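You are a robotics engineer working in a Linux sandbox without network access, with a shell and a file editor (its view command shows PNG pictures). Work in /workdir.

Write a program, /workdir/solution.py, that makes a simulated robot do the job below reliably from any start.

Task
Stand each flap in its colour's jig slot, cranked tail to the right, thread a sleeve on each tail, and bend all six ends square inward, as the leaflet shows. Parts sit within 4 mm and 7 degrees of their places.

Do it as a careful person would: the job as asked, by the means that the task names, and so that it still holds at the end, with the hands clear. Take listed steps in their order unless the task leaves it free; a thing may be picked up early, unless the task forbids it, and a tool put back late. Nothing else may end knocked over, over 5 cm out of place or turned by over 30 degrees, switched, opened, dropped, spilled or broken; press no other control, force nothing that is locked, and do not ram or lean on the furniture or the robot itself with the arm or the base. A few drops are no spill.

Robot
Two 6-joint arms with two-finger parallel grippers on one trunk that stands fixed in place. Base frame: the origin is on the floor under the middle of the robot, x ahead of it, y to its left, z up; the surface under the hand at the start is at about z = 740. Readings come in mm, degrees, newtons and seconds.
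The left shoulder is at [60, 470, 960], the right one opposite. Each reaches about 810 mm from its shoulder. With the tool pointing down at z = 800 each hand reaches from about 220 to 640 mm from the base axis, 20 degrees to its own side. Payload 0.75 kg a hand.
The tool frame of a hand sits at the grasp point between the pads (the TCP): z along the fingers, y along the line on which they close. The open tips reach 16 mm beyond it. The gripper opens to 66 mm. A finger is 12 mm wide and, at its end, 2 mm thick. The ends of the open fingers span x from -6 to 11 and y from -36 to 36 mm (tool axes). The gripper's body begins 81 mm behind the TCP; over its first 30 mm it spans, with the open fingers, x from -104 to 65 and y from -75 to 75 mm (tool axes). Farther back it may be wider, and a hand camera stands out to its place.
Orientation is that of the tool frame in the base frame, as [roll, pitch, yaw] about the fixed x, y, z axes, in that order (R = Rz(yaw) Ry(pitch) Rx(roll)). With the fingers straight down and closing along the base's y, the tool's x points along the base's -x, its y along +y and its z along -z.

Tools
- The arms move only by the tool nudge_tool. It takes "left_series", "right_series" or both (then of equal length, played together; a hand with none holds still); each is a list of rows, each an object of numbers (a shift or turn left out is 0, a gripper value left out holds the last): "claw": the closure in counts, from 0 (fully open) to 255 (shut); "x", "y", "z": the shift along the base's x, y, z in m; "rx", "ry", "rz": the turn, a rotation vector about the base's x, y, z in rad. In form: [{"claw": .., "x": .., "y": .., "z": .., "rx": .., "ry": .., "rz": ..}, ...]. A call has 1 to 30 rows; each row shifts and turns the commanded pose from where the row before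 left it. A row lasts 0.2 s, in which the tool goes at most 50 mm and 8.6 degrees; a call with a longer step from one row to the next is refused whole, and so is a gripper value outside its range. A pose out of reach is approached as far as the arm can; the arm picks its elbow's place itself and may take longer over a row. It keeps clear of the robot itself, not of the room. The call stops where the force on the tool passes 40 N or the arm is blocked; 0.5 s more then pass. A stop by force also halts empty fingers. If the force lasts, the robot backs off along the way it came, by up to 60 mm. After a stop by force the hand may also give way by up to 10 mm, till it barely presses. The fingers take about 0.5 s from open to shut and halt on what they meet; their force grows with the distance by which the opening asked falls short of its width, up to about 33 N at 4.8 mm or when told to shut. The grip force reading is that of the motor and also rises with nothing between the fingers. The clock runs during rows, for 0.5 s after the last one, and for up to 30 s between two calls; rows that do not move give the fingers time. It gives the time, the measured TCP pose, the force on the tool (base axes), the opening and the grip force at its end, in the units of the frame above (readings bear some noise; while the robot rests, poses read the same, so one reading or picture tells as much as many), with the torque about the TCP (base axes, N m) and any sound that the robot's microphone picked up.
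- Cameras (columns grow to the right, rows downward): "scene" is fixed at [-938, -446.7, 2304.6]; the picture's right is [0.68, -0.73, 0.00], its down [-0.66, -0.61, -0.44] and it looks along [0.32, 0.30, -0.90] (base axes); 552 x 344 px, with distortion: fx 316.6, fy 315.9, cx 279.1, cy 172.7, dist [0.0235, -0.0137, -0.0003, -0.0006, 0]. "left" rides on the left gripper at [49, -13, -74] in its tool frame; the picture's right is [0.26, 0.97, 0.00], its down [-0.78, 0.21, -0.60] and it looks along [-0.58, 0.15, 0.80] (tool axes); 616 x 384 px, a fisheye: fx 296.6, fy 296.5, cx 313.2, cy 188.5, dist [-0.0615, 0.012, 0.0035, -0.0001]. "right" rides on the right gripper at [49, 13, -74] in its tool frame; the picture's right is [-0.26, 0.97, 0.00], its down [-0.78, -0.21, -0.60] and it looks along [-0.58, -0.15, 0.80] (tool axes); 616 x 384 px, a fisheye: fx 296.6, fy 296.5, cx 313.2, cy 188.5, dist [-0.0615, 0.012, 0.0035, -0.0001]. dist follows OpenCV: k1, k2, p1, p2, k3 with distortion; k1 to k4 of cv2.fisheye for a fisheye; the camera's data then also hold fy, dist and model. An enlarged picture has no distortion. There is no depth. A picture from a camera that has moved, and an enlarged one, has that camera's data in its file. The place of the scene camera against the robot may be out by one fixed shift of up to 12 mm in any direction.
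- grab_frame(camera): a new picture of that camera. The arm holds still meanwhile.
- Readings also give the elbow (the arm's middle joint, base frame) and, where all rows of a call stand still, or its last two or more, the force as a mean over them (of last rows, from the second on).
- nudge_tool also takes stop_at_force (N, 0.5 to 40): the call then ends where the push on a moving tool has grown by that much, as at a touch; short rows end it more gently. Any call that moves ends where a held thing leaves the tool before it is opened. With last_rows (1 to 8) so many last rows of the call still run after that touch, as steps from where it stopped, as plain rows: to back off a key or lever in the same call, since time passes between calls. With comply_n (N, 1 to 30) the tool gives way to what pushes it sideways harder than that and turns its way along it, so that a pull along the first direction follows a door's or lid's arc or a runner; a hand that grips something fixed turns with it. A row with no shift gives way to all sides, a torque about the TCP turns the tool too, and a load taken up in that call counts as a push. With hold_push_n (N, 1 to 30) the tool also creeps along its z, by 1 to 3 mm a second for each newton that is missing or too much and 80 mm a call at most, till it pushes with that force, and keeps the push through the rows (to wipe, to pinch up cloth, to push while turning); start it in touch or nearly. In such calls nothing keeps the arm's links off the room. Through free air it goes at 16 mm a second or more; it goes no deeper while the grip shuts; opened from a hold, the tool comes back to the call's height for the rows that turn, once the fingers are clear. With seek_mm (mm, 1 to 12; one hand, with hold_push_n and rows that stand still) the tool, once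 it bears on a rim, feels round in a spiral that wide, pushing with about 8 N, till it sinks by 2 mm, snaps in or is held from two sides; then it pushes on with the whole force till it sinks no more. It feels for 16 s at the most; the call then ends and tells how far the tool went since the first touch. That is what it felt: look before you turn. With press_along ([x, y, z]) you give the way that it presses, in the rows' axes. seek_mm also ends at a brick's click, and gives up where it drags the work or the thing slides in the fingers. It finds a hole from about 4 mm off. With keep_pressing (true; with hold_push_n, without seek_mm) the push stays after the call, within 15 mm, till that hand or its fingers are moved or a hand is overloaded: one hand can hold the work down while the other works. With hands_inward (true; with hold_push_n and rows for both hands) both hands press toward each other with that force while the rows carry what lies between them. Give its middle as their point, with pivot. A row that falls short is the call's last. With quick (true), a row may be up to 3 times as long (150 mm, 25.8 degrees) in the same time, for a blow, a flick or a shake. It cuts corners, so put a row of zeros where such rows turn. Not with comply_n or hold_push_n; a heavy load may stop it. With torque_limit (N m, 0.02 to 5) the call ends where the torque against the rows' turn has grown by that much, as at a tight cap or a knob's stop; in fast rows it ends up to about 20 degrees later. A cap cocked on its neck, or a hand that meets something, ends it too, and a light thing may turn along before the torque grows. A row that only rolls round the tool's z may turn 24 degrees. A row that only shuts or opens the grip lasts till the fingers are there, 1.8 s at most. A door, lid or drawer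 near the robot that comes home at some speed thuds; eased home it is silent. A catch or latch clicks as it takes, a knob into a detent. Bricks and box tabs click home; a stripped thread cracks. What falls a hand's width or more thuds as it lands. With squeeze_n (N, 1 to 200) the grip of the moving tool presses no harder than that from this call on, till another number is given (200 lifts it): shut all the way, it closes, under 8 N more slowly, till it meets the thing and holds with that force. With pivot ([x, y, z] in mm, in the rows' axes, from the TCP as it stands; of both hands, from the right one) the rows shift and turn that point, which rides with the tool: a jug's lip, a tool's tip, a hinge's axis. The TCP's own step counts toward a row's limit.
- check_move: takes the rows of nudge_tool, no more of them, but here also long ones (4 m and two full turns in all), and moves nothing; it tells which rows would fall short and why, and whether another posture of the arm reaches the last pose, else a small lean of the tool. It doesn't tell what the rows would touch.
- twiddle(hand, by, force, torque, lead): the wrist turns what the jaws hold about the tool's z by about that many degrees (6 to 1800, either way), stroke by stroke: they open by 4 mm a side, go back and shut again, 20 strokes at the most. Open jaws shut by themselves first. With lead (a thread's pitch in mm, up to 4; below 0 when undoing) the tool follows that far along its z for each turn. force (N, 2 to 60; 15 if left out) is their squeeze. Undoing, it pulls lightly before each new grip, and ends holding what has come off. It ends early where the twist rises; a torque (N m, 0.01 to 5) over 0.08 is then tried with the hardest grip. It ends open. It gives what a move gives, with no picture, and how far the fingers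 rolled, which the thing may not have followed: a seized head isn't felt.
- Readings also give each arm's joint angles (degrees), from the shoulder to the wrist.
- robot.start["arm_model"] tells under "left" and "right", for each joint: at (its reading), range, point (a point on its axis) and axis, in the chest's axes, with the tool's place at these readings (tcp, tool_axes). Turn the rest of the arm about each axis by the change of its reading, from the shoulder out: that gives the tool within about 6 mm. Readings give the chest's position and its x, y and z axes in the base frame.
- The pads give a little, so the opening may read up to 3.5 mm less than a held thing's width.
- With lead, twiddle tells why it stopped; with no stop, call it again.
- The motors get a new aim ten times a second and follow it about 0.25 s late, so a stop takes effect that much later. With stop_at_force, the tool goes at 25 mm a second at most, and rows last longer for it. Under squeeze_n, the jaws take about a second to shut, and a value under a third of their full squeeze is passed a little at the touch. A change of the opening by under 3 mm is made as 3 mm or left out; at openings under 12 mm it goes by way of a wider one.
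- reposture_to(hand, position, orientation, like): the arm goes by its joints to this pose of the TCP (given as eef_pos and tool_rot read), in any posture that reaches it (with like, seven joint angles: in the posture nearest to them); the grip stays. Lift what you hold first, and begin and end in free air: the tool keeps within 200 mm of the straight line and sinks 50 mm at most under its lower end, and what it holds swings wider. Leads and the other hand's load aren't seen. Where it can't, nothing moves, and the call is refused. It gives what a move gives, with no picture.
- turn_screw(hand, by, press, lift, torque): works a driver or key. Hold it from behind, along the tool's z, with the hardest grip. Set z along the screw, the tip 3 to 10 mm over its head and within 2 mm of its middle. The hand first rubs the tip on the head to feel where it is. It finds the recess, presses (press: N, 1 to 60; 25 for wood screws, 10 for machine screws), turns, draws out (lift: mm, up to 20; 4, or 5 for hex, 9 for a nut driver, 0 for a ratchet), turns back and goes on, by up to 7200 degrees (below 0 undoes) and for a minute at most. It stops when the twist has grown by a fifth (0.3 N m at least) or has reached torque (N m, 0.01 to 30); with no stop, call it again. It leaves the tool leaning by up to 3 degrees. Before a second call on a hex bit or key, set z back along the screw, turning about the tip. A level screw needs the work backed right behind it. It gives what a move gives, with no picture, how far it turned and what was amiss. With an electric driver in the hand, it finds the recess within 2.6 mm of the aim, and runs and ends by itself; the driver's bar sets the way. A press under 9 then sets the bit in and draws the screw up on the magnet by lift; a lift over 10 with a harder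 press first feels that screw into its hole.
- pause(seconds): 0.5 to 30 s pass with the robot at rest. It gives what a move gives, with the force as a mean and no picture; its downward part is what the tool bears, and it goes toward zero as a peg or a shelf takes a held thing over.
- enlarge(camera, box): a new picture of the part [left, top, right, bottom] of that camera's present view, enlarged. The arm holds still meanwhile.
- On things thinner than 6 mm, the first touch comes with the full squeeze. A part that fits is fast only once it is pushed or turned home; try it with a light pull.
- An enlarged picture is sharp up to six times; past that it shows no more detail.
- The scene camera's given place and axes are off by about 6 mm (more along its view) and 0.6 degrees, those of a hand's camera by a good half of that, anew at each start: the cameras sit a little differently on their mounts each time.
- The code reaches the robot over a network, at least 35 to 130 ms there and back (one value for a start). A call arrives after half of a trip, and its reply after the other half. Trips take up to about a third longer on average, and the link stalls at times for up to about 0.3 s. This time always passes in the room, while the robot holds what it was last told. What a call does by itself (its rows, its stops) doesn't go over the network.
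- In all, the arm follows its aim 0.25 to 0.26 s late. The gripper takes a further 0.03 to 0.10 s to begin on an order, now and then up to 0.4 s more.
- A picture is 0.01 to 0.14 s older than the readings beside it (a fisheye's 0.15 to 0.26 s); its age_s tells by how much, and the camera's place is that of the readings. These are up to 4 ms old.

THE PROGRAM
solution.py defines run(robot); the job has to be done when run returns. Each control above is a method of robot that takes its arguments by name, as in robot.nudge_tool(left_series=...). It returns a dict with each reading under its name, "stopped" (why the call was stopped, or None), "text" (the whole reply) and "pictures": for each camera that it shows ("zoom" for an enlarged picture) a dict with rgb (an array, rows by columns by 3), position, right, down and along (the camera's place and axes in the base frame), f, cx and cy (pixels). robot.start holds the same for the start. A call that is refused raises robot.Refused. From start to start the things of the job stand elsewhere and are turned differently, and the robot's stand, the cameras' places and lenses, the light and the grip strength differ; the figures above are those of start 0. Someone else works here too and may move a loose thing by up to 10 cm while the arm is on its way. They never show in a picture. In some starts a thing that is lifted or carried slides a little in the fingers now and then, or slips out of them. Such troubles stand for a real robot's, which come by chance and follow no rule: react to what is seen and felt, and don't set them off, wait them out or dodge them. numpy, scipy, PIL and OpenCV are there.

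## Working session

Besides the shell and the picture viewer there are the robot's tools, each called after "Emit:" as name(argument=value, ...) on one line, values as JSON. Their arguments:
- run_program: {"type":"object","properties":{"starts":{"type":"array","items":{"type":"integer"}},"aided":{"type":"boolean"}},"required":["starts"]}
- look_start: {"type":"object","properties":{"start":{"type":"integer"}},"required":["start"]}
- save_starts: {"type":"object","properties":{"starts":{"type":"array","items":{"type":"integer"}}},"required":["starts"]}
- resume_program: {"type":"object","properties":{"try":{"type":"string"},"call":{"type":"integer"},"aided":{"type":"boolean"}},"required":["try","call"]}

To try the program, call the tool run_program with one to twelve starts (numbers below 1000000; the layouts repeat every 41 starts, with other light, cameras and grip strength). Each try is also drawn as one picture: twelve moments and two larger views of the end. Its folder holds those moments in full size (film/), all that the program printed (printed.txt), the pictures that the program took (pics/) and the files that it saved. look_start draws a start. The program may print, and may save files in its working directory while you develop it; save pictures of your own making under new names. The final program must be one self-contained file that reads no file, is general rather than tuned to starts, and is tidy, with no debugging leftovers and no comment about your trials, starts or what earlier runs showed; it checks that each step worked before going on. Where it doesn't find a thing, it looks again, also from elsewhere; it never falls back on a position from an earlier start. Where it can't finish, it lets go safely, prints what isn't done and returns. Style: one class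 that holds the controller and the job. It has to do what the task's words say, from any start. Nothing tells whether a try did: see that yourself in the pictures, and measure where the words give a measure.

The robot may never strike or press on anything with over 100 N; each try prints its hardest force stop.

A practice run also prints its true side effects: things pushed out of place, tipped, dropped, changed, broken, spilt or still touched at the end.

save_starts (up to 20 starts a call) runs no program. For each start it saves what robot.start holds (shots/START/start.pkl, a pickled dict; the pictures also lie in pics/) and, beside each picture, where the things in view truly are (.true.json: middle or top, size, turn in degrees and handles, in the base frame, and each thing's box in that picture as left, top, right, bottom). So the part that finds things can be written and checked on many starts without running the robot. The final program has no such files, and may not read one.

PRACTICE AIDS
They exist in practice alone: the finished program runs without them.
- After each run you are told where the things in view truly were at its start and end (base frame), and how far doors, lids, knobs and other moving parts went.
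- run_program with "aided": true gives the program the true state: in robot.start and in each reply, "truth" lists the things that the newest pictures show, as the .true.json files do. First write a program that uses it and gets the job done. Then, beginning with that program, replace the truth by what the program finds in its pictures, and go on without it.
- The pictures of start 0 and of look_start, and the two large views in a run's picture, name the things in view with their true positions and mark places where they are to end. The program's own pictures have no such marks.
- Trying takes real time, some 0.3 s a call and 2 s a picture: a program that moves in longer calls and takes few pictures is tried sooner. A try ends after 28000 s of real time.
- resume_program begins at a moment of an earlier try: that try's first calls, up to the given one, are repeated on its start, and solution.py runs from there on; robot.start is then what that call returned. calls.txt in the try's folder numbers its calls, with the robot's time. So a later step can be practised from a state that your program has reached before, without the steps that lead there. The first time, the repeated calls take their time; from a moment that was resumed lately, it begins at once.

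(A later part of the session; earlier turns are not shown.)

Emit:
run_program(starts=[287,288,289,290,291,292,293,298,305,321,322,302])

```text
start 287: the program ran to its end; ended at 607 s after 402 calls; force stops 0; side effects: none; picture: runs/036_start287/film.png
truly, at the start (base frame, mm): green leaf flap middle [435.0, 88.0, 820.0], turned 0.0 degrees; barrel sleeve middle [430.0, -510.0, 775.0], turned -90.0 degrees; white leaf flap middle [435.0, 23.0, 820.0], turned 0.0 degrees; barrel sleeve middle [430.0, -570.0, 775.0], turned -90.0 degrees; black leaf flap middle [435.0, 153.0, 820.0], turned 0.0 degrees; barrel sleeve middle [430.0, -630.0, 775.0], turned -90.0 degrees; green flap leg end middle [390.0, 90.0, 880.0], turned to -0.0 degrees (shut -110.0, open 110.0); black flap leg end middle [390.0, 155.0, 880.0], turned to -0.0 degrees (shut -110.0, open 110.0); white flap leg end middle [390.0, 25.0, 880.0], turned to 0.0 degrees (shut -110.0, open 110.0); flap jig middle [460.0, -240.0, 781.0], turned -90.0 degrees; flap work board middle [430.0, -240.0, 760.0], turned -90.0 degrees
truly, at the end (base frame, mm): green leaf flap middle [459.0, -115.0, 836.0], turned -90.0 degrees; barrel sleeve middle [459.0, -160.0, 872.0], turned -120.0 degrees; white leaf flap middle [459.0, -245.0, 836.0], turned -90.0 degrees; barrel sleeve middle [458.0, -290.0, 872.0], turned -126.0 degrees; black leaf flap middle [459.0, -374.0, 836.0], turned -90.0 degrees; barrel sleeve middle [459.0, -419.0, 872.0], turned -132.0 degrees; black flap tail end middle [459.0, -403.0, 898.0], turned to 90.7 degrees (shut -110.0, open 110.0); black flap leg end middle [459.0, -345.0, 880.0], turned to 91.3 degrees (shut -110.0, open 110.0); green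 flap tail end middle [458.0, -144.0, 898.0], turned to 89.3 degrees (shut -110.0, open 110.0); flap jig middle [460.0, -240.0, 781.0], turned -90.0 degrees; green flap leg end middle [459.0, -86.0, 880.0], turned to 89.3 degrees (shut -110.0, open 110.0); flap work board middle [430.0, -240.0, 760.0], turned -90.0 degrees
truly, parts that move: green flap leg end turns from -110 (shut) to 110 (open) degrees: -0 at the start, -0 to 89.3 on the way, 89.3 at the end; black flap leg end turns from -110 (shut) to 110 (open) degrees: -0 at the start, -0 to 91.3 on the way, 91.3 at the end; white flap leg end turns from -110 (shut) to 110 (open) degrees: 0 at the start, 0 to 90 on the way, 90 at the end; white flap tail end turns from -110 (shut) to 110 (open) degrees: -0 at the start, -0 to 90 on the way, 90 at the end; black flap tail end turns from -110 (shut) to 110 (open) degrees: 0 at the start, 0 to 90.7 on the way, 90.7 at the end; green flap tail end turns from -110 (shut) to 110 (open) degrees: 0 at the start, 0 to 89.3 on the way, 89.3 at the end

start 288: the program ran to its end; ended at 653 s after 420 calls; force stops 0; side effects: none; picture: runs/036_start288/film.png
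truly, at the start (base frame, mm): green leaf flap middle [435.0, 138.0, 820.0], turned 0.0 degrees; barrel sleeve middle [430.0, -460.0, 775.0], turned -90.0 degrees; white leaf flap middle [435.0, 73.0, 820.0], turned 0.0 degrees; barrel sleeve middle [430.0, -520.0, 775.0], turned -90.0 degrees; black leaf flap middle [435.0, 203.0, 820.0], turned 0.0 degrees; barrel sleeve middle [430.0, -580.0, 775.0], turned -90.0 degrees; black flap leg end middle [390.0, 205.0, 880.0], turned to -0.0 degrees (shut -110.0, open 110.0); green flap leg end middle [390.0, 140.0, 880.0], turned to -0.0 degrees (shut -110.0, open 110.0); white flap leg end middle [390.0, 75.0, 880.0], turned to 0.0 degrees (shut -110.0, open 110.0); flap jig middle [460.0, -190.0, 781.0], turned -90.0 degrees; flap work board middle [430.0, -190.0, 760.0], turned -90.0 degrees
truly, at the end (base frame, mm): green leaf flap middle [459.0, -65.0, 836.0], turned -90.0 degrees; barrel sleeve middle [459.0, -110.0, 872.0], turned -126.0 degrees; white leaf flap middle [459.0, -195.0, 836.0], turned -90.0 degrees; barrel sleeve middle [459.0, -240.0, 872.0], turned -122.0 degrees; black leaf flap middle [463.0, -324.0, 836.0], turned -90.0 degrees; barrel sleeve middle [465.0, -369.0, 872.0], turned -137.0 degrees; black flap tail end middle [466.0, -353.0, 897.0], turned to 92.0 degrees (shut -110.0, open 110.0); black flap leg end middle [465.0, -295.0, 879.0], turned to 91.3 degrees (shut -110.0, open 110.0); white flap leg end middle [458.0, -166.0, 880.0], turned to 91.3 degrees (shut -110.0, open 110.0); green flap tail end middle [459.0, -94.0, 898.0], turned to 88.6 degrees (shut -110.0, open 110.0); flap jig middle [460.0, -190.0, 781.0], turned -90.0 degrees; flap work board middle [430.0,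 -190.0, 760.0], turned -90.0 degrees; green flap leg end middle [459.0, -36.0, 880.0], turned to 90.8 degrees (shut -110.0, open 110.0)
truly, parts that move: black flap leg end turns from -110 (shut) to 110 (open) degrees: -0 at the start, -0 to 91.3 on the way, 91.3 at the end; green flap leg end turns from -110 (shut) to 110 (open) degrees: -0 at the start, -0 to 90.8 on the way, 90.8 at the end; white flap leg end turns from -110 (shut) to 110 (open) degrees: 0 at the start, 0 to 91.3 on the way, 91.3 at the end; black flap tail end turns from -110 (shut) to 110 (open) degrees: 0 at the start, 0 to 92 on the way, 92 at the end; green flap tail end turns from -110 (shut) to 110 (open) degrees: 0 at the start, 0 to 88.6 on the way, 88.6 at the end; white flap tail end turns from -110 (shut) to 110 (open) degrees: -0 at the start, -0 to 90.9 on the way, 90.9 at the end

start 289: the program ran to its end; ended at 635 s after 412 calls; force stops 0; side effects: none; picture: runs/036_start289/film.png
truly, at the start (base frame, mm): green leaf flap middle [485.0, 138.0, 820.0], turned 0.0 degrees; white leaf flap middle [485.0, 73.0, 820.0], turned 0.0 degrees; barrel sleeve middle [480.0, -520.0, 775.0], turned -90.0 degrees; black leaf flap middle [485.0, 203.0, 820.0], turned 0.0 degrees; barrel sleeve middle [480.0, -580.0, 775.0], turned -90.0 degrees; black flap tail end middle [530.0, 206.0, 898.0], turned to 0.0 degrees (shut -110.0, open 110.0); green flap tail end middle [530.0, 141.0, 898.0], turned to 0.0 degrees (shut -110.0, open 110.0); white flap leg end middle [440.0, 76.0, 880.0], turned to 0.0 degrees (shut -110.0, open 110.0); flap work board middle [480.0, -190.0, 760.0], turned -90.0 degrees; flap jig middle [510.0, -190.0, 781.0],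 turned -90.0 degrees
truly, at the end (base frame, mm): green leaf flap middle [508.0, -65.0, 836.0], turned -90.0 degrees; barrel sleeve middle [506.0, -110.0, 872.0], turned -128.0 degrees; white leaf flap middle [508.0, -194.0, 836.0], turned -90.0 degrees; black leaf flap middle [509.0, -324.0, 836.0], turned -90.0 degrees; barrel sleeve middle [509.0, -369.0, 872.0], turned -135.0 degrees; black flap tail end middle [509.0, -353.0, 898.0], turned to 89.2 degrees (shut -110.0, open 110.0); white flap leg end middle [507.0, -165.0, 880.0], turned to 89.7 degrees (shut -110.0, open 110.0); green flap tail end middle [504.0, -94.0, 899.0], turned to 86.9 degrees (shut -110.0, open 110.0); flap jig middle [510.0, -190.0, 781.0], turned -90.0 degrees; flap work board middle [480.0, -190.0, 760.0], turned -90.0 degrees; green flap leg end middle [505.0, -36.0, 880.0], turned to 87.7 degrees (shut -110.0, open 110.0)
truly, parts that move: black flap tail end turns from -110 (shut) to 110 (open) degrees: 0 at the start, 0 to 89.2 on the way, 89.2 at the end; green flap tail end turns from -110 (shut) to 110 (open) degrees: 0 at the start, 0 to 86.9 on the way, 86.9 at the end; white flap leg end turns from -110 (shut) to 110 (open) degrees: 0 at the start, 0 to 89.7 on the way, 89.7 at the end; black flap leg end turns from -110 (shut) to 110 (open) degrees: -0 at the start, -0 to 89.9 on the way, 89.9 at the end; green flap leg end turns from -110 (shut) to 110 (open) degrees: -0 at the start, -0 to 87.7 on the way, 87.7 at the end; white flap tail end turns from -110 (shut) to 110 (open) degrees: -0 at the start, -0 to 88.5 on the way, 88.5 at the end

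start 290: the program ran to its end; ended at 600 s after 401 calls; force stops 1, the hardest at 40 N; side effects: none; picture: runs/036_start290/film.png
truly, at the start (base frame, mm): green leaf flap middle [435.0, 88.0, 820.0], turned 0.0 degrees; barrel sleeve middle [430.0, -510.0, 775.0], turned -90.0 degrees; white leaf flap middle [435.0, 23.0, 820.0], turned 0.0 degrees; barrel sleeve middle [430.0, -570.0, 775.0], turned -90.0 degrees; black leaf flap middle [435.0, 153.0, 820.0], turned 0.0 degrees; barrel sleeve middle [430.0, -630.0, 775.0], turned -90.0 degrees; white flap leg end middle [390.0, 26.0, 880.0], turned to 0.0 degrees (shut -110.0, open 110.0); green flap leg end middle [390.0, 91.0, 880.0], turned to -0.0 degrees (shut -110.0, open 110.0); flap jig middle [460.0, -240.0, 781.0], turned -90.0 degrees; flap work board middle [430.0, -240.0, 760.0], turned -90.0 degrees; flap batch leaflet middle [741.0, -294.0, 873.0], turned -90.0 degrees
truly, at the end (base frame, mm): green leaf flap middle [463.0, -114.0, 836.0], turned -90.0 degrees; barrel sleeve middle [465.0, -159.0, 872.0], turned -118.0 degrees; white leaf flap middle [459.0, -244.0, 836.0], turned -90.0 degrees; barrel sleeve middle [459.0, -289.0, 872.0], turned -135.0 degrees; black leaf flap middle [462.0, -374.0, 836.0], turned -90.0 degrees; barrel sleeve middle [464.0, -419.0, 872.0], turned -135.0 degrees; black flap leg end middle [464.0, -345.0, 880.0], turned to 91.2 degrees (shut -110.0, open 110.0); white flap leg end middle [459.0, -215.0, 880.0], turned to 91.5 degrees (shut -110.0, open 110.0); green flap tail end middle [466.0, -143.0, 898.0], turned to 90.6 degrees (shut -110.0, open 110.0); flap jig middle [460.0, -240.0, 781.0], turned -90.0 degrees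; green flap leg end middle [465.0, -85.0, 880.0], turned to 89.5 degrees (shut -110.0, open 110.0); flap work board middle [430.0, -240.0, 760.0], turned -90.0 degrees
truly, parts that move: white flap leg end turns from -110 (shut) to 110 (open) degrees: 0 at the start, 0 to 91.5 on the way, 91.5 at the end; green flap leg end turns from -110 (shut) to 110 (open) degrees: -0 at the start, -0 to 89.5 on the way, 89.5 at the end; black flap leg end turns from -110 (shut) to 110 (open) degrees: -0 at the start, -0 to 91.2 on the way, 91.2 at the end; black flap tail end turns from -110 (shut) to 110 (open) degrees: 0 at the start, 0 to 91 on the way, 91 at the end; green flap tail end turns from -110 (shut) to 110 (open) degrees: 0 at the start, 0 to 90.6 on the way, 90.6 at the end; white flap tail end turns from -110 (shut) to 110 (open) degrees: -0 at the start, -0 to 91.6 on the way, 91.6 at the end

start 291: the program ran to its end; ended at 643 s after 413 calls; force stops 0; side effects: none; picture: runs/036_start291/film.png
truly, at the start (base frame, mm): green leaf flap middle [435.0, 38.0, 820.0], turned 0.0 degrees; barrel sleeve middle [430.0, -560.0, 775.0], turned -90.0 degrees; white leaf flap middle [435.0, -27.0, 820.0], turned 0.0 degrees; barrel sleeve middle [430.0, -620.0, 775.0], turned -90.0 degrees; black leaf flap middle [435.0, 103.0, 820.0], turned 0.0 degrees; barrel sleeve middle [430.0, -680.0, 775.0], turned -90.0 degrees; black flap leg end middle [390.0, 105.0, 880.0], turned to -0.0 degrees (shut -110.0, open 110.0); black flap tail end middle [480.0, 106.0, 898.0], turned to 0.0 degrees (shut -110.0, open 110.0); green flap leg end middle [390.0, 40.0, 880.0], turned to -0.0 degrees (shut -110.0, open 110.0); white flap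 leg end middle [390.0, -25.0, 880.0], turned to 0.0 degrees (shut -110.0, open 110.0); flap jig middle [460.0, -290.0, 781.0], turned -90.0 degrees; flap work board middle [430.0, -290.0, 760.0], turned -90.0 degrees
truly, at the end (base frame, mm): green leaf flap middle [459.0, -165.0, 836.0], turned -90.0 degrees; barrel sleeve middle [459.0, -210.0, 872.0], turned -124.0 degrees; white leaf flap middle [458.0, -294.0, 836.0], turned -90.0 degrees; barrel sleeve middle [456.0, -339.0, 872.0], turned -135.0 degrees; black leaf flap middle [458.0, -425.0, 836.0], turned -90.0 degrees; white flap tail end middle [455.0, -323.0, 898.0], turned to 90.5 degrees (shut -110.0, open 110.0); white flap leg end middle [455.0, -265.0, 880.0], turned to 91.3 degrees (shut -110.0, open 110.0); black flap leg end middle [457.0, -396.0, 880.0], turned to 89.8 degrees (shut -110.0, open 110.0); black flap tail end middle [456.0, -454.0, 898.0], turned to 91.3 degrees (shut -110.0, open 110.0); green flap tail end middle [459.0, -194.0, 898.0], turned to 90.5 degrees (shut -110.0, open 110.0); green flap leg end middle [459.0, -136.0, 880.0], turned to 89.7 degrees (shut -110.0, open 110.0); flap jig middle [460.0, -290.0, 781.0], turned -90.0 degrees; flap work board middle [430.0, -290.0, 760.0], turned -90.0 degrees
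truly, parts that move: black flap leg end turns from -110 (shut) to 110 (open) degrees: -0 at the start, -0 to 89.8 on the way, 89.8 at the end; black flap tail end turns from -110 (shut) to 110 (open) degrees: 0 at the start, 0 to 91.3 on the way, 91.3 at the end; green flap leg end turns from -110 (shut) to 110 (open) degrees: -0 at the start, -0 to 89.7 on the way, 89.7 at the end; white flap leg end turns from -110 (shut) to 110 (open) degrees: 0 at the start, 0 to 91.3 on the way, 91.3 at the end; white flap tail end turns from -110 (shut) to 110 (open) degrees: -0 at the start, -0 to 90.5 on the way, 90.5 at the end; green flap tail end turns from -110 (shut) to 110 (open) degrees: 0 at the start, 0 to 90.5 on the way, 90.5 at the end
TROUBLE c6 p2 prepare>calibrate_mount: the left fingers cannot be made out
TROUBLE c11 p4 prepare>calibrate_mount: the left fingers cannot be made out
TROUBLE c16 p6 prepare>calibrate_mount: the left fingers cannot be made out

start 292: the program ran to its end; ended at 633 s after 422 calls; force stops 0; side effects: none; picture: runs/036_start292/film.png
truly, at the start (base frame, mm): green leaf flap middle [435.0, 88.0, 820.0], turned 0.0 degrees; barrel sleeve middle [430.0, -510.0, 775.0], turned -90.0 degrees; white leaf flap middle [435.0, 23.0, 820.0], turned 0.0 degrees; barrel sleeve middle [430.0, -570.0, 775.0], turned -90.0 degrees; black leaf flap middle [435.0, 153.0, 820.0], turned 0.0 degrees; barrel sleeve middle [430.0, -630.0, 775.0], turned -90.0 degrees; green flap leg end middle [390.0, 90.0, 880.0], turned to -0.0 degrees (shut -110.0, open 110.0); black flap tail end middle [480.0, 156.0, 898.0], turned to 0.0 degrees (shut -110.0, open 110.0); white flap leg end middle [390.0, 25.0, 880.0],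 turned to 0.0 degrees (shut -110.0, open 110.0); green flap tail end middle [480.0, 91.0, 898.0], turned to 0.0 degrees (shut -110.0, open 110.0); flap jig middle [460.0, -240.0, 781.0], turned -90.0 degrees; flap work board middle [430.0, -240.0, 760.0], turned -90.0 degrees; flap batch leaflet middle [763.0, -326.0, 873.0], turned -102.0 degrees
truly, at the end (base frame, mm): green leaf flap middle [459.0, -114.0, 836.0], turned -90.0 degrees; barrel sleeve middle [458.0, -159.0, 872.0], turned -114.0 degrees; white leaf flap middle [462.0, -244.0, 836.0], turned -90.0 degrees; barrel sleeve middle [465.0, -289.0, 872.0], turned -124.0 degrees; black leaf flap middle [462.0, -374.0, 836.0], turned -90.0 degrees; barrel sleeve middle [464.0, -419.0, 872.0], turned -132.0 degrees; white flap tail end middle [466.0, -273.0, 898.0], turned to 90.4 degrees (shut -110.0, open 110.0); black flap tail end middle [465.0, -403.0, 898.0], turned to 91.2 degrees (shut -110.0, open 110.0); black flap leg end middle [464.0, -345.0, 879.0], turned to 91.4 degrees (shut -110.0, open 110.0); white flap leg end middle [465.0, -215.0, 880.0], turned to 91.0 degrees (shut -110.0, open 110.0); green flap tail end middle [458.0, -143.0, 898.0], turned to 91.1 degrees (shut -110.0, open 110.0); flap jig middle [460.0, -240.0, 781.0], turned -90.0 degrees; green flap leg end middle [458.0, -85.0, 880.0], turned to 91.1 degrees (shut -110.0, open 110.0); flap work board middle [430.0, -240.0, 760.0], turned -90.0 degrees
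truly, parts that move: green flap leg end turns from -110 (shut) to 110 (open) degrees: -0 at the start, -0 to 91.1 on the way, 91.1 at the end; black flap tail end turns from -110 (shut) to 110 (open) degrees: 0 at the start, 0 to 91.2 on the way, 91.2 at the end; white flap leg end turns from -110 (shut) to 110 (open) degrees: 0 at the start, 0 to 91 on the way, 91 at the end; green flap tail end turns from -110 (shut) to 110 (open) degrees: 0 at the start, 0 to 91.1 on the way, 91.1 at the end; black flap leg end turns from -110 (shut) to 110 (open) degrees: -0 at the start, -0 to 91.4 on the way, 91.4 at the end; white flap tail end turns from -110 (shut) to 110 (open) degrees: -0 at the start, -0 to 90.4 on the way, 90.4 at the end

start 293: the program ran to its end; ended at 631 s after 429 calls; force stops 0; side effects: none; picture: runs/036_start293/film.png
truly, at the start (base frame, mm): green leaf flap middle [485.0, 138.0, 820.0], turned 0.0 degrees; barrel sleeve middle [480.0, -460.0, 775.0], turned -90.0 degrees; white leaf flap middle [485.0, 73.0, 820.0], turned 0.0 degrees; barrel sleeve middle [480.0, -520.0, 775.0], turned -90.0 degrees; black leaf flap middle [485.0, 203.0, 820.0], turned 0.0 degrees; barrel sleeve middle [480.0, -580.0, 775.0], turned -90.0 degrees; green flap leg end middle [440.0, 140.0, 880.0], turned to -0.0 degrees (shut -110.0, open 110.0); black flap leg end middle [440.0, 205.0, 880.0], turned to -0.0 degrees (shut -110.0, open 110.0); flap jig middle [510.0, -190.0, 781.0], turned -90.0 degrees; flap work board middle [480.0, -190.0, 760.0], turned -90.0 degrees
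truly, at the end (base frame, mm): green leaf flap middle [508.0, -64.0, 836.0], turned -90.0 degrees; barrel sleeve middle [506.0, -109.0, 872.0], turned -117.0 degrees; white leaf flap middle [508.0, -194.0, 836.0], turned -90.0 degrees; black leaf flap middle [508.0, -325.0, 836.0], turned -90.0 degrees; barrel sleeve middle [506.0, -370.0, 872.0], turned -143.0 degrees; white flap leg end middle [505.0, -165.0, 880.0], turned to 90.4 degrees (shut -110.0, open 110.0); green flap tail end middle [504.0, -93.0, 898.0], turned to 89.2 degrees (shut -110.0, open 110.0); flap jig middle [510.0, -190.0, 781.0], turned -90.0 degrees; flap work board middle [480.0, -190.0, 760.0], turned -90.0 degrees; green flap leg end middle [505.0, -35.0, 880.0], turned to 90.3 degrees (shut -110.0, open 110.0)
truly, parts that move: green flap leg end turns from -110 (shut) to 110 (open) degrees: -0 at the start, -0 to 90.3 on the way, 90.3 at the end; black flap leg end turns from -110 (shut) to 110 (open) degrees: -0 at the start, -0 to 90.7 on the way, 90.7 at the end; white flap leg end turns from -110 (shut) to 110 (open) degrees: 0 at the start, 0 to 90.4 on the way, 90.4 at the end; black flap tail end turns from -110 (shut) to 110 (open) degrees: 0 at the start, 0 to 89.3 on the way, 89.3 at the end; green flap tail end turns from -110 (shut) to 110 (open) degrees: 0 at the start, 0 to 89.2 on the way, 89.2 at the end; white flap tail end turns from -110 (shut) to 110 (open) degrees: -0 at the start, -0 to 89.9 on the way, 89.9 at the end

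start 298: the program ran to its end; ended at 625 s after 436 calls; force stops 0; side effects: none; picture: runs/036_start298/film.png
truly, at the start (base frame, mm): green leaf flap middle [485.0, 188.0, 820.0], turned 0.0 degrees; barrel sleeve middle [480.0, -410.0, 775.0], turned -90.0 degrees; white leaf flap middle [485.0, 123.0, 820.0], turned 0.0 degrees; barrel sleeve middle [480.0, -470.0, 775.0], turned -90.0 degrees; black leaf flap middle [485.0, 253.0, 820.0], turned 0.0 degrees; barrel sleeve middle [480.0, -530.0, 775.0], turned -90.0 degrees; black flap leg end middle [440.0, 255.0, 880.0], turned to -0.0 degrees (shut -110.0, open 110.0); black flap tail end middle [530.0, 256.0, 898.0], turned to 0.0 degrees (shut -110.0, open 110.0); green flap leg end middle [440.0, 190.0, 880.0], turned to -0.0 degrees (shut -110.0, open 110.0); white flap leg end middle [440.0, 125.0, 880.0], turned to 0.0 degrees (shut -110.0, open 110.0); flap jig middle [510.0, -140.0, 781.0], turned -90.0 degrees; flap work board middle [480.0, -140.0, 760.0], turned -90.0 degrees
truly, at the end (base frame, mm): green leaf flap middle [512.0, -14.0, 836.0], turned -90.0 degrees; barrel sleeve middle [514.0, -59.0, 872.0], turned -111.0 degrees; white leaf flap middle [509.0, -145.0, 836.0], turned -90.0 degrees; black leaf flap middle [512.0, -274.0, 836.0], turned -90.0 degrees; barrel sleeve middle [514.0, -319.0, 872.0], turned -135.0 degrees; black flap tail end middle [516.0, -303.0, 898.0], turned to 90.6 degrees (shut -110.0, open 110.0); white flap leg end middle [508.0, -116.0, 880.0], turned to 89.7 degrees (shut -110.0, open 110.0); green flap tail end middle [515.0, -43.0, 898.0], turned to 88.2 degrees (shut -110.0, open 110.0); flap jig middle [510.0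, -140.0, 781.0], turned -90.0 degrees; flap work board middle [480.0, -140.0, 760.0], turned -90.0 degrees; green flap leg end middle [514.0, 15.0, 880.0], turned to 88.9 degrees (shut -110.0, open 110.0)
truly, parts that move: black flap leg end turns from -110 (shut) to 110 (open) degrees: -0 at the start, -0 to 91 on the way, 91 at the end; black flap tail end turns from -110 (shut) to 110 (open) degrees: 0 at the start, 0 to 90.6 on the way, 90.6 at the end; green flap leg end turns from -110 (shut) to 110 (open) degrees: -0 at the start, -0 to 88.9 on the way, 88.9 at the end; white flap leg end turns from -110 (shut) to 110 (open) degrees: 0 at the start, 0 to 89.7 on the way, 89.7 at the end; green flap tail end turns from -110 (shut) to 110 (open) degrees: 0 at the start, 0 to 88.2 on the way, 88.2 at the end; white flap tail end turns from -110 (shut) to 110 (open) degrees: -0 at the start, -0 to 89.4 on the way, 89.4 at the end

start 305: the program ran to its end; ended at 615 s after 404 calls; force stops 0; side effects: none; picture: runs/036_start305/film.png
truly, at the start (base frame, mm): green leaf flap middle [485.0, 88.0, 820.0], turned 0.0 degrees; barrel sleeve middle [480.0, -510.0, 775.0], turned -90.0 degrees; barrel sleeve middle [480.0, -570.0, 775.0], turned -90.0 degrees; black leaf flap middle [485.0, 153.0, 820.0], turned 0.0 degrees; barrel sleeve middle [480.0, -630.0, 775.0], turned -90.0 degrees; green flap leg end middle [440.0, 91.0, 880.0], turned to -0.0 degrees (shut -110.0, open 110.0); green flap tail end middle [530.0, 91.0, 898.0], turned to 0.0 degrees (shut -110.0, open 110.0); flap work board middle [480.0, -240.0, 760.0], turned -90.0 degrees; flap jig middle [510.0, -240.0, 781.0], turned -90.0 degrees
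truly, at the end (base frame, mm): green leaf flap middle [508.0, -114.0, 836.0], turned -90.0 degrees; barrel sleeve middle [508.0, -159.0, 872.0], turned -124.0 degrees; white leaf flap middle [508.0, -245.0, 836.0], turned -90.0 degrees; barrel sleeve middle [508.0, -289.0, 872.0], turned -140.0 degrees; black leaf flap middle [508.0, -374.0, 836.0], turned -90.0 degrees; barrel sleeve middle [506.0, -419.0, 872.0], turned -139.0 degrees; black flap tail end middle [505.0, -403.0, 897.0], turned to 91.6 degrees (shut -110.0, open 110.0); green flap tail end middle [507.0, -143.0, 898.0], turned to 89.2 degrees (shut -110.0, open 110.0); green flap leg end middle [507.0, -85.0, 880.0], turned to 90.0 degrees (shut -110.0, open 110.0); flap jig middle [510.0, -240.0, 781.0], turned -90.0 degrees; flap work board middle [480.0, -240.0, 760.0], turned -90.0 degrees
truly, parts that move: green flap leg end turns from -110 (shut) to 110 (open) degrees: -0 at the start, -0 to 90 on the way, 90 at the end; green flap tail end turns from -110 (shut) to 110 (open) degrees: 0 at the start, 0 to 89.2 on the way, 89.2 at the end; black flap leg end turns from -110 (shut) to 110 (open) degrees: -0 at the start, -0 to 90.7 on the way, 90.7 at the end; white flap leg end turns from -110 (shut) to 110 (open) degrees: 0 at the start, 0 to 89.9 on the way, 89.9 at the end; black flap tail end turns from -110 (shut) to 110 (open) degrees: 0 at the start, 0 to 91.6 on the way, 91.6 at the end; white flap tail end turns from -110 (shut) to 110 (open) degrees: -0 at the start, -0 to 89.9 on the way, 89.9 at the end

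start 321: the program ran to its end; ended at 663 s after 410 calls; force stops 0; side effects: none; picture: runs/036_start321/film.png
truly, at the start (base frame, mm): green leaf flap middle [435.0, -12.0, 820.0], turned 0.0 degrees; barrel sleeve middle [430.0, -610.0, 775.0], turned -90.0 degrees; white leaf flap middle [435.0, -77.0, 820.0], turned 0.0 degrees; barrel sleeve middle [430.0, -670.0, 775.0], turned -90.0 degrees; black leaf flap middle [435.0, 53.0, 820.0], turned 0.0 degrees; barrel sleeve middle [430.0, -730.0, 775.0], turned -90.0 degrees; black flap leg end middle [390.0, 56.0, 880.0], turned to -0.0 degrees (shut -110.0, open 110.0); green flap leg end middle [390.0, -9.0, 880.0], turned to -0.0 degrees (shut -110.0, open 110.0); black flap tail end middle [480.0, 56.0, 898.0], turned to 0.0 degrees (shut -110.0, open 110.0); green flap tail end middle [480.0, -9.0, 898.0], turned to 0.0 degrees (shut -110.0, open 110.0); white flap leg end middle [390.0, -74.0, 880.0], turned to 0.0 degrees (shut -110.0, open 110.0); flap jig middle [460.0, -340.0, 781.0], turned -90.0 degrees; flap work board middle [430.0, -340.0, 760.0], turned -90.0 degrees
truly, at the end (base frame, mm): green leaf flap middle [463.0, -214.0, 836.0], turned -90.0 degrees; barrel sleeve middle [464.0, -259.0, 872.0], turned -101.0 degrees; white leaf flap middle [458.0, -344.0, 836.0], turned -90.0 degrees; barrel sleeve middle [458.0, -389.0, 872.0], turned -105.0 degrees; black leaf flap middle [463.0, -474.0, 836.0], turned -90.0 degrees; white flap tail end middle [457.0, -373.0, 898.0], turned to 90.9 degrees (shut -110.0, open 110.0); white flap leg end middle [457.0, -315.0, 880.0], turned to 91.1 degrees (shut -110.0, open 110.0); green flap tail end middle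 [466.0, -243.0, 898.0], turned to 89.3 degrees (shut -110.0, open 110.0); green flap leg end middle [465.0, -185.0, 880.0], turned to 90.3 degrees (shut -110.0, open 110.0); black flap tail end middle [466.0, -503.0, 898.0], turned to 91.0 degrees (shut -110.0, open 110.0); flap jig middle [460.0, -340.0, 781.0], turned -90.0 degrees; flap work board middle [430.0, -340.0, 760.0], turned -90.0 degrees
truly, parts that move: black flap leg end turns from -110 (shut) to 110 (open) degrees: -0 at the start, -0 to 90.8 on the way, 90.8 at the end; green flap leg end turns from -110 (shut) to 110 (open) degrees: -0 at the start, -0 to 90.3 on the way, 90.3 at the end; black flap tail end turns from -110 (shut) to 110 (open) degrees: 0 at the start, 0 to 91 on the way, 91 at the end; green flap tail end turns from -110 (shut) to 110 (open) degrees: 0 at the start, 0 to 89.3 on the way, 89.3 at the end; white flap leg end turns from -110 (shut) to 110 (open) degrees: 0 at the start, 0 to 91.1 on the way, 91.1 at the end; white flap tail end turns from -110 (shut) to 110 (open) degrees: -0 at the start, -0 to 90.9 on the way, 90.9 at the end

start 322: the program ran to its end; ended at 613 s after 402 calls; force stops 0; side effects: none; picture: runs/036_start322/film.png
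truly, at the start (base frame, mm): green leaf flap middle [535.0, 188.0, 820.0], turned 0.0 degrees; white leaf flap middle [535.0, 123.0, 820.0], turned 0.0 degrees; black leaf flap middle [535.0, 253.0, 820.0], turned 0.0 degrees; green cloth middle [742.0, -762.0, 759.0], its own corners [[840.0, -843.0, 741.0], [751.0, -703.0, 744.0], [785.0, -671.0, 758.0], [610.0, -864.0, 741.0]], 31% lying open
truly, at the end (base frame, mm): green leaf flap middle [558.0, -15.0, 836.0], turned -90.0 degrees; barrel sleeve middle [557.0, -59.0, 872.0], turned -132.0 degrees; white leaf flap middle [559.0, -145.0, 836.0], turned -90.0 degrees; black leaf flap middle [558.0, -275.0, 836.0], turned -90.0 degrees; barrel sleeve middle [558.0, -320.0, 872.0], turned -133.0 degrees; green flap tail end middle [555.0, -44.0, 898.0], turned to 88.2 degrees (shut -110.0, open 110.0); flap jig middle [560.0, -140.0, 781.0], turned -90.0 degrees; flap work board middle [530.0, -140.0, 760.0], turned -90.0 degrees; green flap leg end middle [556.0, 14.0, 880.0], turned to 89.2 degrees (shut -110.0, open 110.0)
truly, parts that move: black flap tail end turns from -110 (shut) to 110 (open) degrees: 0 at the start, 0 to 90.3 on the way, 90.3 at the end; white flap leg end turns from -110 (shut) to 110 (open) degrees: 0 at the start, 0 to 90.4 on the way, 90.4 at the end; black flap leg end turns from -110 (shut) to 110 (open) degrees: -0 at the start, -0 to 91.5 on the way, 91.5 at the end; green flap leg end turns from -110 (shut) to 110 (open) degrees: -0 at the start, -0 to 89.2 on the way, 89.2 at the end; green flap tail end turns from -110 (shut) to 110 (open) degrees: 0 at the start, 0 to 88.2 on the way, 88.2 at the end; white flap tail end turns from -110 (shut) to 110 (open) degrees: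 -0 at the start, -0 to 88.6 on the way, 88.6 at the end

start 302: the program ran to its end; ended at 635 s after 435 calls; force stops 0; side effects: none; picture: runs/036_start302/film.png
truly, at the start (base frame, mm): green leaf flap middle [485.0, 188.0, 820.0], turned 0.0 degrees; white leaf flap middle [485.0, 123.0, 820.0], turned 0.0 degrees; black leaf flap middle [485.0, 253.0, 820.0], turned 0.0 degrees; black flap tail end middle [530.0, 256.0, 898.0], turned to 0.0 degrees (shut -110.0, open 110.0); green flap leg end middle [440.0, 190.0, 880.0], turned to -0.0 degrees (shut -110.0, open 110.0); green flap tail end middle [530.0, 191.0, 898.0], turned to 0.0 degrees (shut -110.0, open 110.0); white flap leg end middle [440.0, 125.0, 880.0], turned to 0.0 degrees (shut -110.0, open 110.0); flap jig middle [510.0, -140.0, 781.0], turned -90.0 degrees; flap work board middle [480.0, -140.0, 760.0], turned -90.0 degrees
truly, at the end (base frame, mm): green leaf flap middle [508.0, -14.0, 836.0], turned -90.0 degrees; barrel sleeve middle [506.0, -59.0, 872.0], turned -126.0 degrees; white leaf flap middle [508.0, -145.0, 836.0], turned -90.0 degrees; black leaf flap middle [512.0, -274.0, 836.0], turned -90.0 degrees; barrel sleeve middle [514.0, -319.0, 872.0], turned -139.0 degrees; black flap tail end middle [516.0, -303.0, 898.0], turned to 90.8 degrees (shut -110.0, open 110.0); white flap leg end middle [506.0, -116.0, 880.0], turned to 90.6 degrees (shut -110.0, open 110.0); green flap tail end middle [504.0, -43.0, 898.0], turned to 88.6 degrees (shut -110.0, open 110.0); flap jig middle [510.0, -140.0, 781.0], turned -90.0 degrees; flap work board middle [480.0, -140.0, 760.0], turned -90.0 degrees; green flap leg end middle [505.0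, 15.0, 880.0], turned to 89.8 degrees (shut -110.0, open 110.0)
truly, parts that move: black flap tail end turns from -110 (shut) to 110 (open) degrees: 0 at the start, 0 to 90.8 on the way, 90.8 at the end; green flap leg end turns from -110 (shut) to 110 (open) degrees: -0 at the start, -0 to 89.8 on the way, 89.8 at the end; green flap tail end turns from -110 (shut) to 110 (open) degrees: 0 at the start, 0 to 88.6 on the way, 88.6 at the end; white flap leg end turns from -110 (shut) to 110 (open) degrees: 0 at the start, 0 to 90.6 on the way, 90.6 at the end; black flap leg end turns from -110 (shut) to 110 (open) degrees: -0 at the start, -0 to 91.1 on the way, 91.1 at the end; white flap tail end turns from -110 (shut) to 110 (open) degrees: -0 at the start, -0 to 89.1 on the way, 89.1 at the end
```

```bash
cd /workdir && head -14 runs/036_start291/log.txt | cut -c1-220; echo; grep -n -B6 -A6 STOPPED runs/036_start290/log.txt | cut -c1-420; echo; grep -h calibrate_mount runs/036_*/log.txt runs/026_*/log.txt runs/025_*/log.txt | awk '{print $5}' | sort -n | head -30 | tr '\n' ' '
```

```text
move c2 t4 left park at [ 328.8  330.8 1049.4] err [-1.2  0.8 -0.6] q [ 31. -16. 107.  -5.  81.  31.] dq [-0.02 -0.19  0.27  0.01  0.05 -0.13] F [-0.5, 0.8, -0.8] w 65.9
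grip c3 left 66 -> 65.9 0.0 [-1.3, 1.3, -0.4]
  fit p0 calibrate_mount<prepare share 0.84 n 136 chi 8 x [ 4.43 -0.81  0.1  -0.13 -0.14  0.69] sd [0.5  0.33 0.31 0.23 0.27 0.1 ] 0.1s
grip c5 left 30 -> 30.0 0.1 [-0.3, 0.0, -0.9]
  fit p1 calibrate_mount<prepare share 0.40 n 120 chi 17 x [-1.11 -0.2   0.07  0.04  0.13 -0.09] sd [0.37 0.32 0.29 0.2  0.22 0.09] 0.0s
TROUBLE c6 p2 prepare>calibrate_mount: the left fingers cannot be made out
move c7 t8 left park at [ 329.9  331.  1050. ] err [-0.1  1.   0. ] q [ 31. -16. 106.  -5.  81.  31.] dq [-0.08 -0.09  0.07 -0.1   0.05  0.05] F [-1.1, 1.5, -0.8] w 30.0
grip c8 left 66 -> 65.9 0.1 [0.9, -0.6, -0.3]
  fit p2 calibrate_mount<prepare share 0.85 n 138 chi 0 x [ 0.32  0.07 -0.12  0.01 -0.1   0.15] sd [0.48 0.35 0.29 0.22 0.26 0.1 ] 0.0s
grip c10 left 30 -> 30.0 0.0 [0.8, 0.1, -0.7]
  fit p3 calibrate_mount<prepare share 0.40 n 121 chi 23 x [-1.18 -0.15  0.01  0.04  0.08 -0.11] sd [0.38 0.32 0.29 0.2  0.23 0.09] 0.0s
TROUBLE c11 p4 prepare>calibrate_mount: the left fingers cannot be made out
move c12 t13 left park at [ 330.2  330.8 1050.4] err [0.2 0.8 0.4] q [ 31. -16. 106.  -5.  81.  31.] dq [-0.06 -0.15  0.08 -0.14 -0.09  0.06] F [0.2, 0.9, -0.5] w 30.0
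grip c13 left 66 -> 65.9 0.1 [0.0, -0.4, -0.4]

457-move c259 t360 right pick_sleeve at [ -38.6 -400.8   31.5] err [-0.3 -1.2  0.7] q [ -39.   24.  112.   40.   51. -115.] dq [-0.1  -0.08 -0.09 -0.23  0.06  0.35] F [0.6, 0.0, -0.1] w 30.0
458-  fit p121 fit_furniture<orient share 0.79 n 204 chi 1 x [-0.12 -0.18  0.28  0.03 -0.11  0.03] sd [0.37 0.38 0.33 0.1  0.13 0.12] 0.2s
459-  fit p122 fit_sleeve<see_sleeve share 0.84 n 154 chi 0 x [ 0.1  -0.3   0.01 -0.02 -0.03  0.01] sd [0.19 0.16 0.19 0.19 0.2  0.29] 0.1s
460-  fit p122 fit_sleeve<see_sleeve share 0.80 n 154 chi 0 x [-0.04 -0.42  0.14  0.01 -0.04  0.01] sd [0.18 0.16 0.18 0.2  0.2  0.29] 0.1s
461-  fit p122 fit_sleeve<see_sleeve share 0.84 n 151 chi 0 x [ 0.07 -0.32  0.04  0.01  0.   -0.01] sd [0.18 0.16 0.18 0.19 0.19 0.29] 0.2s
462-move c262 t363 right pick_sleeve at [ -26.8 -390.1    6.2] err [ 1.3 -1.2  1.3] q [ -37.   28.  112.   43.   47. -118.] dq [-0.01 -0.18 -0.04  0.12 -0.22  0.01] F [1.3, -1.5, 0.1] w 30.0
463:STOPPED 263 t: 363.6
464-left_eef_pos: [330.4, 327.6, 1067.4]
465-left_tool_rot: [-179.6, 9.2, -179.9]
466-left_wrist_force: [0.7, -0.3, -0.7]
467-left_mean force: [0.05, 0.3, -0.02]
468-left_torque: [-0.02, 0.02, 0.01]
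469-left_gripper_width: 65.5

the the the 0.40 0.40 0.40 0.56 0.63 0.68 0.84 0.84 0.84 0.85 0.86 0.86 0.87 0.87 0.90 0.91 0.92 0.92 0.93 0.93 0.93 0.93 0.93 0.94 0.94 0.94 0.94 
```

```bash
cd /workdir && python - <<'E'
import cv2,numpy as np
ims=[cv2.resize(cv2.imread(f'runs/036_start291/o/{i:03d}_0.jpg'),(480,480)) for i in (0,1,6,7,8,9)]
cv2.imwrite('v.png',np.vstack([np.hstack(ims[:3]),np.hstack(ims[3:])]))
E
```

```text
(no output)
```

View /workdir/v.png

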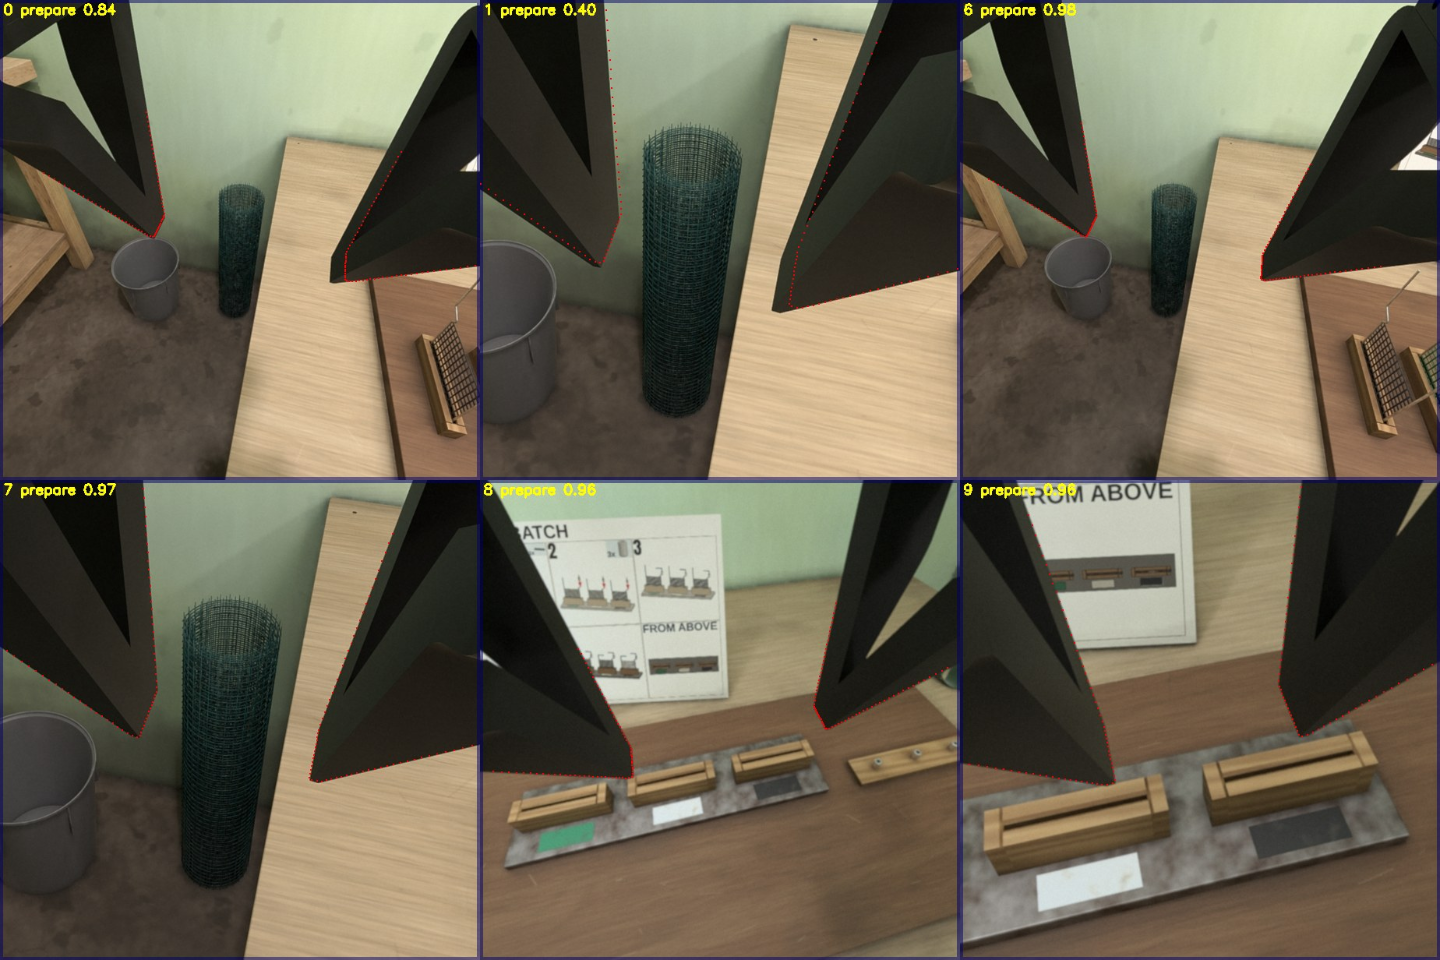

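```bash
cd /workdir && sed -n 463,500p runs/036_start290/log.txt | cut -c1-300; grep -n "^263\b\|^ *263" runs/036_start290/calls.txt | cut -c1-600; cat off.py | head -30
```

```text
STOPPED 263 t: 363.6
left_eef_pos: [330.4, 327.6, 1067.4]
left_tool_rot: [-179.6, 9.2, -179.9]
left_wrist_force: [0.7, -0.3, -0.7]
left_mean force: [0.05, 0.3, -0.02]
left_torque: [-0.02, 0.02, 0.01]
left_gripper_width: 65.5
left_finger_force: 0.1
left_joint angles: [30.6, -15.5, 0.0, 105.6, -4.4, 81.8, 31.0]
left_elbow: [40.0, 481.9, 1265.1]
right_eef_pos: [429.7, -625.5, 792.8]
right_tool_rot: [178.9, 30.0, -132.0]
right_wrist_force: [-3.0, 0.2, 4.3]
right_mean force: [1.1, -1.45, 1.98]
right_torque: [-0.04, 0.0, -0.05]
right_gripper_width: 8.2
right_finger_force: 32.7
right_joint angles: [-37.2, 27.9, 
grip c263 right 0 -> 8.2 32.7 [-3.0, 0.2, 4.3]
move c264 t365 right pick_sleeve at [ -28.  -389.4   48.2] err [-0.3  0.4  0.7] q [ -37.   22.  112.   39.   52. -112.] dq [-0.03 -0.09  0.04  0.07  0.17  0.21] F [-3.0, 2.1, 0.0] w 9.4
  fit p123 fit_sleeve<see_held_sleeve share 0.77 n 121 chi 1 x [ 0.61  0.48 -1.54 -0.58 -0.07  0.08] sd [0.14 0.11 0.11 0.18 0.22 1.09] 0.1s
  fit p123 fit_sleeve<see_held_sleeve share 0.74 n 121 chi 1 x [ 0.56  0.46 -1.51 -0.42 -0.01 -0.19] sd [0.13 0.11 0.1  0.22 0.22 1.19] 0.1s
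  fit p123 fit_sleeve<see_held_sleeve share 0.78 n 123 chi 1 x [ 0.55  0.45 -1.5  -0.51 -0.02 -0.25] sd [0.15 0.13 0.12 0.21 0.2  1.09] 0.1s
move c266 t369 right thread_sleeve at [ -28.2 -182.4  250.2] err [0.9 0.  2.7] q [  8. -15. 116.  -2.  50.  -1.] dq [-0.01 -0.03 -0.43 -0.03  0.26  0.25] F [2.1, 0.7, 0.7] w 9.4
  fit p124 fit_furniture<orient share 0.88 n 92 chi 1 x [ 0.07  0.11  0.38  0.07 -0.11 -0.04] sd [0.86 0.89 0.58 0.13 0.14 0.09] 0.0s
  fit p125 see_flap<see_tail share 0.77 n 53 chi 2 x [-0.7  -0.03 -0.01  0.15  0.18 -0.05 -0.55  0.  ] sd [0.42 0.38 0.3  0.23 0.2  0.46 0.36 0.5 ] 0.4s
  FLAP p125 see_tail share 0.77 merit 0.77 n 53 moved [-0.7 -0.  -0.   0.2  0.2 -0. ] bends [ 0.8 -0.1]
  fit p126 fit_sleeve<see_held_sleeve share 0.78 n 122 chi 0 x [ 0.14  0.06 -0.29 -0.16 -0.07  0.3 ] sd [0.12 0.11 0.1  0.19 0.2  1.09] 0.3s
  fit p126 fit_sleeve<see_held_sleeve share 0.74 n 121 chi 0 x [ 0.03  0.01 -0.23 -0.05  0.08 -0.39] sd [0.12 0.12 0.11 0.22 0.22 1.17] 0.4s
  fit p126 fit_sleeve<see_held_sleeve share 0.79 n 122 chi 0 x [ 0.09  0.07 -0.28 -0.06  0.02  0.13] sd [0.13 0.11 0.11 0.2  0.18 1.02] 0.3s
move c270 t373 right thread_sleeve at [  -0.2 -179.4  178. ] err [-0.3  0.2  0.3] q [  8.  -5. 120.  -2.  36.   0.] dq [ 0.12  0.   -0.13 -0.31  0.31  0.24] F [1.0, -0.6, -0.6] w 9.4
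  fit p127 fit_furniture<orient share 0.87 n 59 chi 0 x [ 0.01  0.03  0.04 -0.02 -0.06  0.  ] sd [0.81 0.85 0.55 0.15 0.17 0.1 ] 0.1s
  fit p127 fit_furniture<orient share 0.86 n 59 chi 0 x [ 0.14  0.04 -0.07 -0.03 -0.09 -0.  ] sd [1.48 2.81 1.12 0.41 0.28 0.16] 0.2s
  fit p128 see_flap<see_tail share 0.83 n 76 chi 0 x [ 0.1   0.01 -0.01 -0.11 -0.04 -0.03 -0.29  0.  ] sd [0.26 0.21 0.3  0.21 0.13 0.23 0.28 0.5 ] 0.1s
  FLAP p128 see_tail share 0.83 merit 0.82 n 76 moved [ 0.1  0.  -0.  -0.1 -0.  -0. ] bends [ 0.5 -0.1]
  fit p129 fit_sleeve<see_held_sleeve share 0.76 n 122 chi 0 x [-0.05 -0.09  0.09 -0.08 -0.01 -0.14] sd [0.14 0.12 0.11 0.18 0.2  1.15] 0.1s
  fit p129 fit_sleeve<see_held_sleeve share 0.74 n 121 chi 0 x [-0.13 -0.11  0.13 -0.03  0.15 -0.15] sd [0.14 0.13 0.11 0.22 0.22 1.2 ] 0.1s
  fit p129 fit_sleeve<see_held_sleeve share 0.77 n 124 chi 0 x [-0.2  -0.19  0.19 -0.15  0.11  0.13] sd [0.13 0.12 0.11 0.2  0.19 1.07] 0.1s
263:263 363.6 s nudge_tool
from dev import *
import dev,glob
fit=dev._fit
def loadp(run,n):
    d=pickle.load(open(glob.glob(f'runs/{run}*')[0]+f'/p/{n:03d}.pkl','rb')); p=SimpleNamespace(**d); p.free=p.free.astype(np.float32); p.tones=tones(p.rgb); p.C=p.hand@p.mount; p.n=n; return p
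```

```bash
cd /workdir && for d in runs/0[23]*; do if [ -f $d/log.txt ] && grep -q "fit p0 calibrate" $d/log.txt; then echo $d $(grep "fit.*calibrate_mount" $d/log.txt | awk '{print $5"/"$9}'); fi; done
```

```text
runs/020_start0 0.97/2 0.96/1 0.98/2 0.97/0
runs/022_start11 0.96/6 0.94/1 0.98/6 0.97/1
runs/022_start34 0.97/2 0.94/1 0.99/6 0.98/0
runs/022_start35 0.87/2 0.97/2 0.97/7 0.94/1
runs/022_start4 0.98/3 0.98/1 0.98/2 0.97/0
runs/023_start34 0.96/2 0.94/1 0.99/6 0.98/0
runs/023_start42 0.95/4 0.86/0 0.98/4 0.97/2
runs/023_start43 0.95/3 0.96/3 0.97/2 0.96/2
runs/023_start44 0.97/1 0.95/1 0.98/9 0.97/1
runs/023_start45 0.97/2 0.96/0 0.97/2 0.96/0
runs/023_start46 0.97/3 0.97/1 0.98/3 0.97/1
runs/023_start59 0.97/3 0.95/1 0.98/3 0.98/1
runs/023_start76 0.83/2 0.95/2 0.95/2 0.93/0
runs/025_start47 0.97/2 0.96/1 0.95/2 0.98/1
runs/025_start48 0.98/1 0.97/1 0.98/2 0.98/1
runs/025_start49 0.98/3 0.98/1 0.98/4 0.98/1
runs/025_start50 0.98/3 0.96/0 0.98/6 0.98/0
runs/025_start51 0.99/4 0.98/1 0.68/10 0.93/26
runs/025_start53 0.96/7 0.93/2 0.98/2 0.97/3
runs/025_start54 0.97/4 0.97/1 0.96/1 0.97/0
runs/025_start55 0.97/1 0.96/1 0.98/3 0.96/0
runs/025_start56 0.91/5 0.93/2 0.95/0 0.94/0
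runs/025_start57 0.84/13 0.56/24 0.97/1 0.97/2
runs/025_start58 0.97/2 0.97/1 0.98/10 0.97/1
runs/025_start60 0.96/3 0.95/0 0.98/3 0.96/0
runs/026_start117 0.92/2 0.94/1 0.95/2 0.93/0
runs/026_start47 0.97/2 0.96/1 0.94/2 0.98/1
runs/026_start61 0.98/3 0.97/2 0.98/5 0.96/2
runs/026_start62 0.94/3 0.94/1 0.95/1 0.93/0
runs/026_start63 0.97/9 0.95/0 0.99/3 0.98/0
runs/026_start64 0.99/2 0.99/0 0.98/4 0.98/0
runs/026_start65 0.98/9 0.98/0 0.98/6 0.97/0
runs/026_start66 0.98/5 0.97/1 0.98/4 0.97/1
runs/026_start67 0.97/9 0.97/0 0.98/2 0.98/0
runs/026_start68 0.95/3 0.95/1 0.98/4 0.98/1
runs/026_start69 0.98/3 0.97/1 0.98/4 0.98/1
runs/026_start75 0.98/18 0.86/1 0.98/3 0.98/1
runs/027_start117 0.87/2 0.94/1 0.94/2 0.93/0
runs/027_start57 0.85/13 0.56/24 0.97/1 0.97/2
runs/027_start61 0.98/3 0.97/2 0.98/5 0.96/2
runs/027_start63 0.97/9 0.94/0 0.99/3 0.98/0
runs/027_start66 0.98/5 0.97/1 0.98/4 0.97/1
runs/027_start67 0.97/9 0.97/0 0.98/2 0.98/0
runs/027_start68 0.95/3 0.95/1 0.98/4 0.98/1
runs/027_start75 0.98/18 0.87/1 0.98/3 0.98/1
runs/036_start287 0.98/1 0.95/1 0.99/3 0.98/1
runs/036_start288 0.97/2 0.96/0 0.98/10 0.98/1
runs/036_start289 0.87/5 0.87/1 0.96/2 0.95/0
runs/036_start290 0.98/2 0.98/0 0.99/4 0.97/0
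runs/036_start291 0.84/8 0.40/17 0.85/0 0.40/23 0.86/0 0.40/24 0.98/20 0.97/1 0.96/3 0.96/0
runs/036_start292 0.98/1 0.97/3 0.99/4 0.98/3
runs/036_start293 0.63/11 0.95/11 0.97/5 0.97/0
runs/036_start298 0.97/4 0.84/1 0.97/1 0.96/3
runs/036_start302 0.96/3 0.96/2 0.97/2 0.95/2
runs/036_start305 0.98/2 0.97/1 0.98/4 0.98/1
runs/036_start321 0.97/2 0.90/0 0.97/4 0.97/1
runs/036_start322 0.96/1 0.95/1 0.96/3 0.92/0
```

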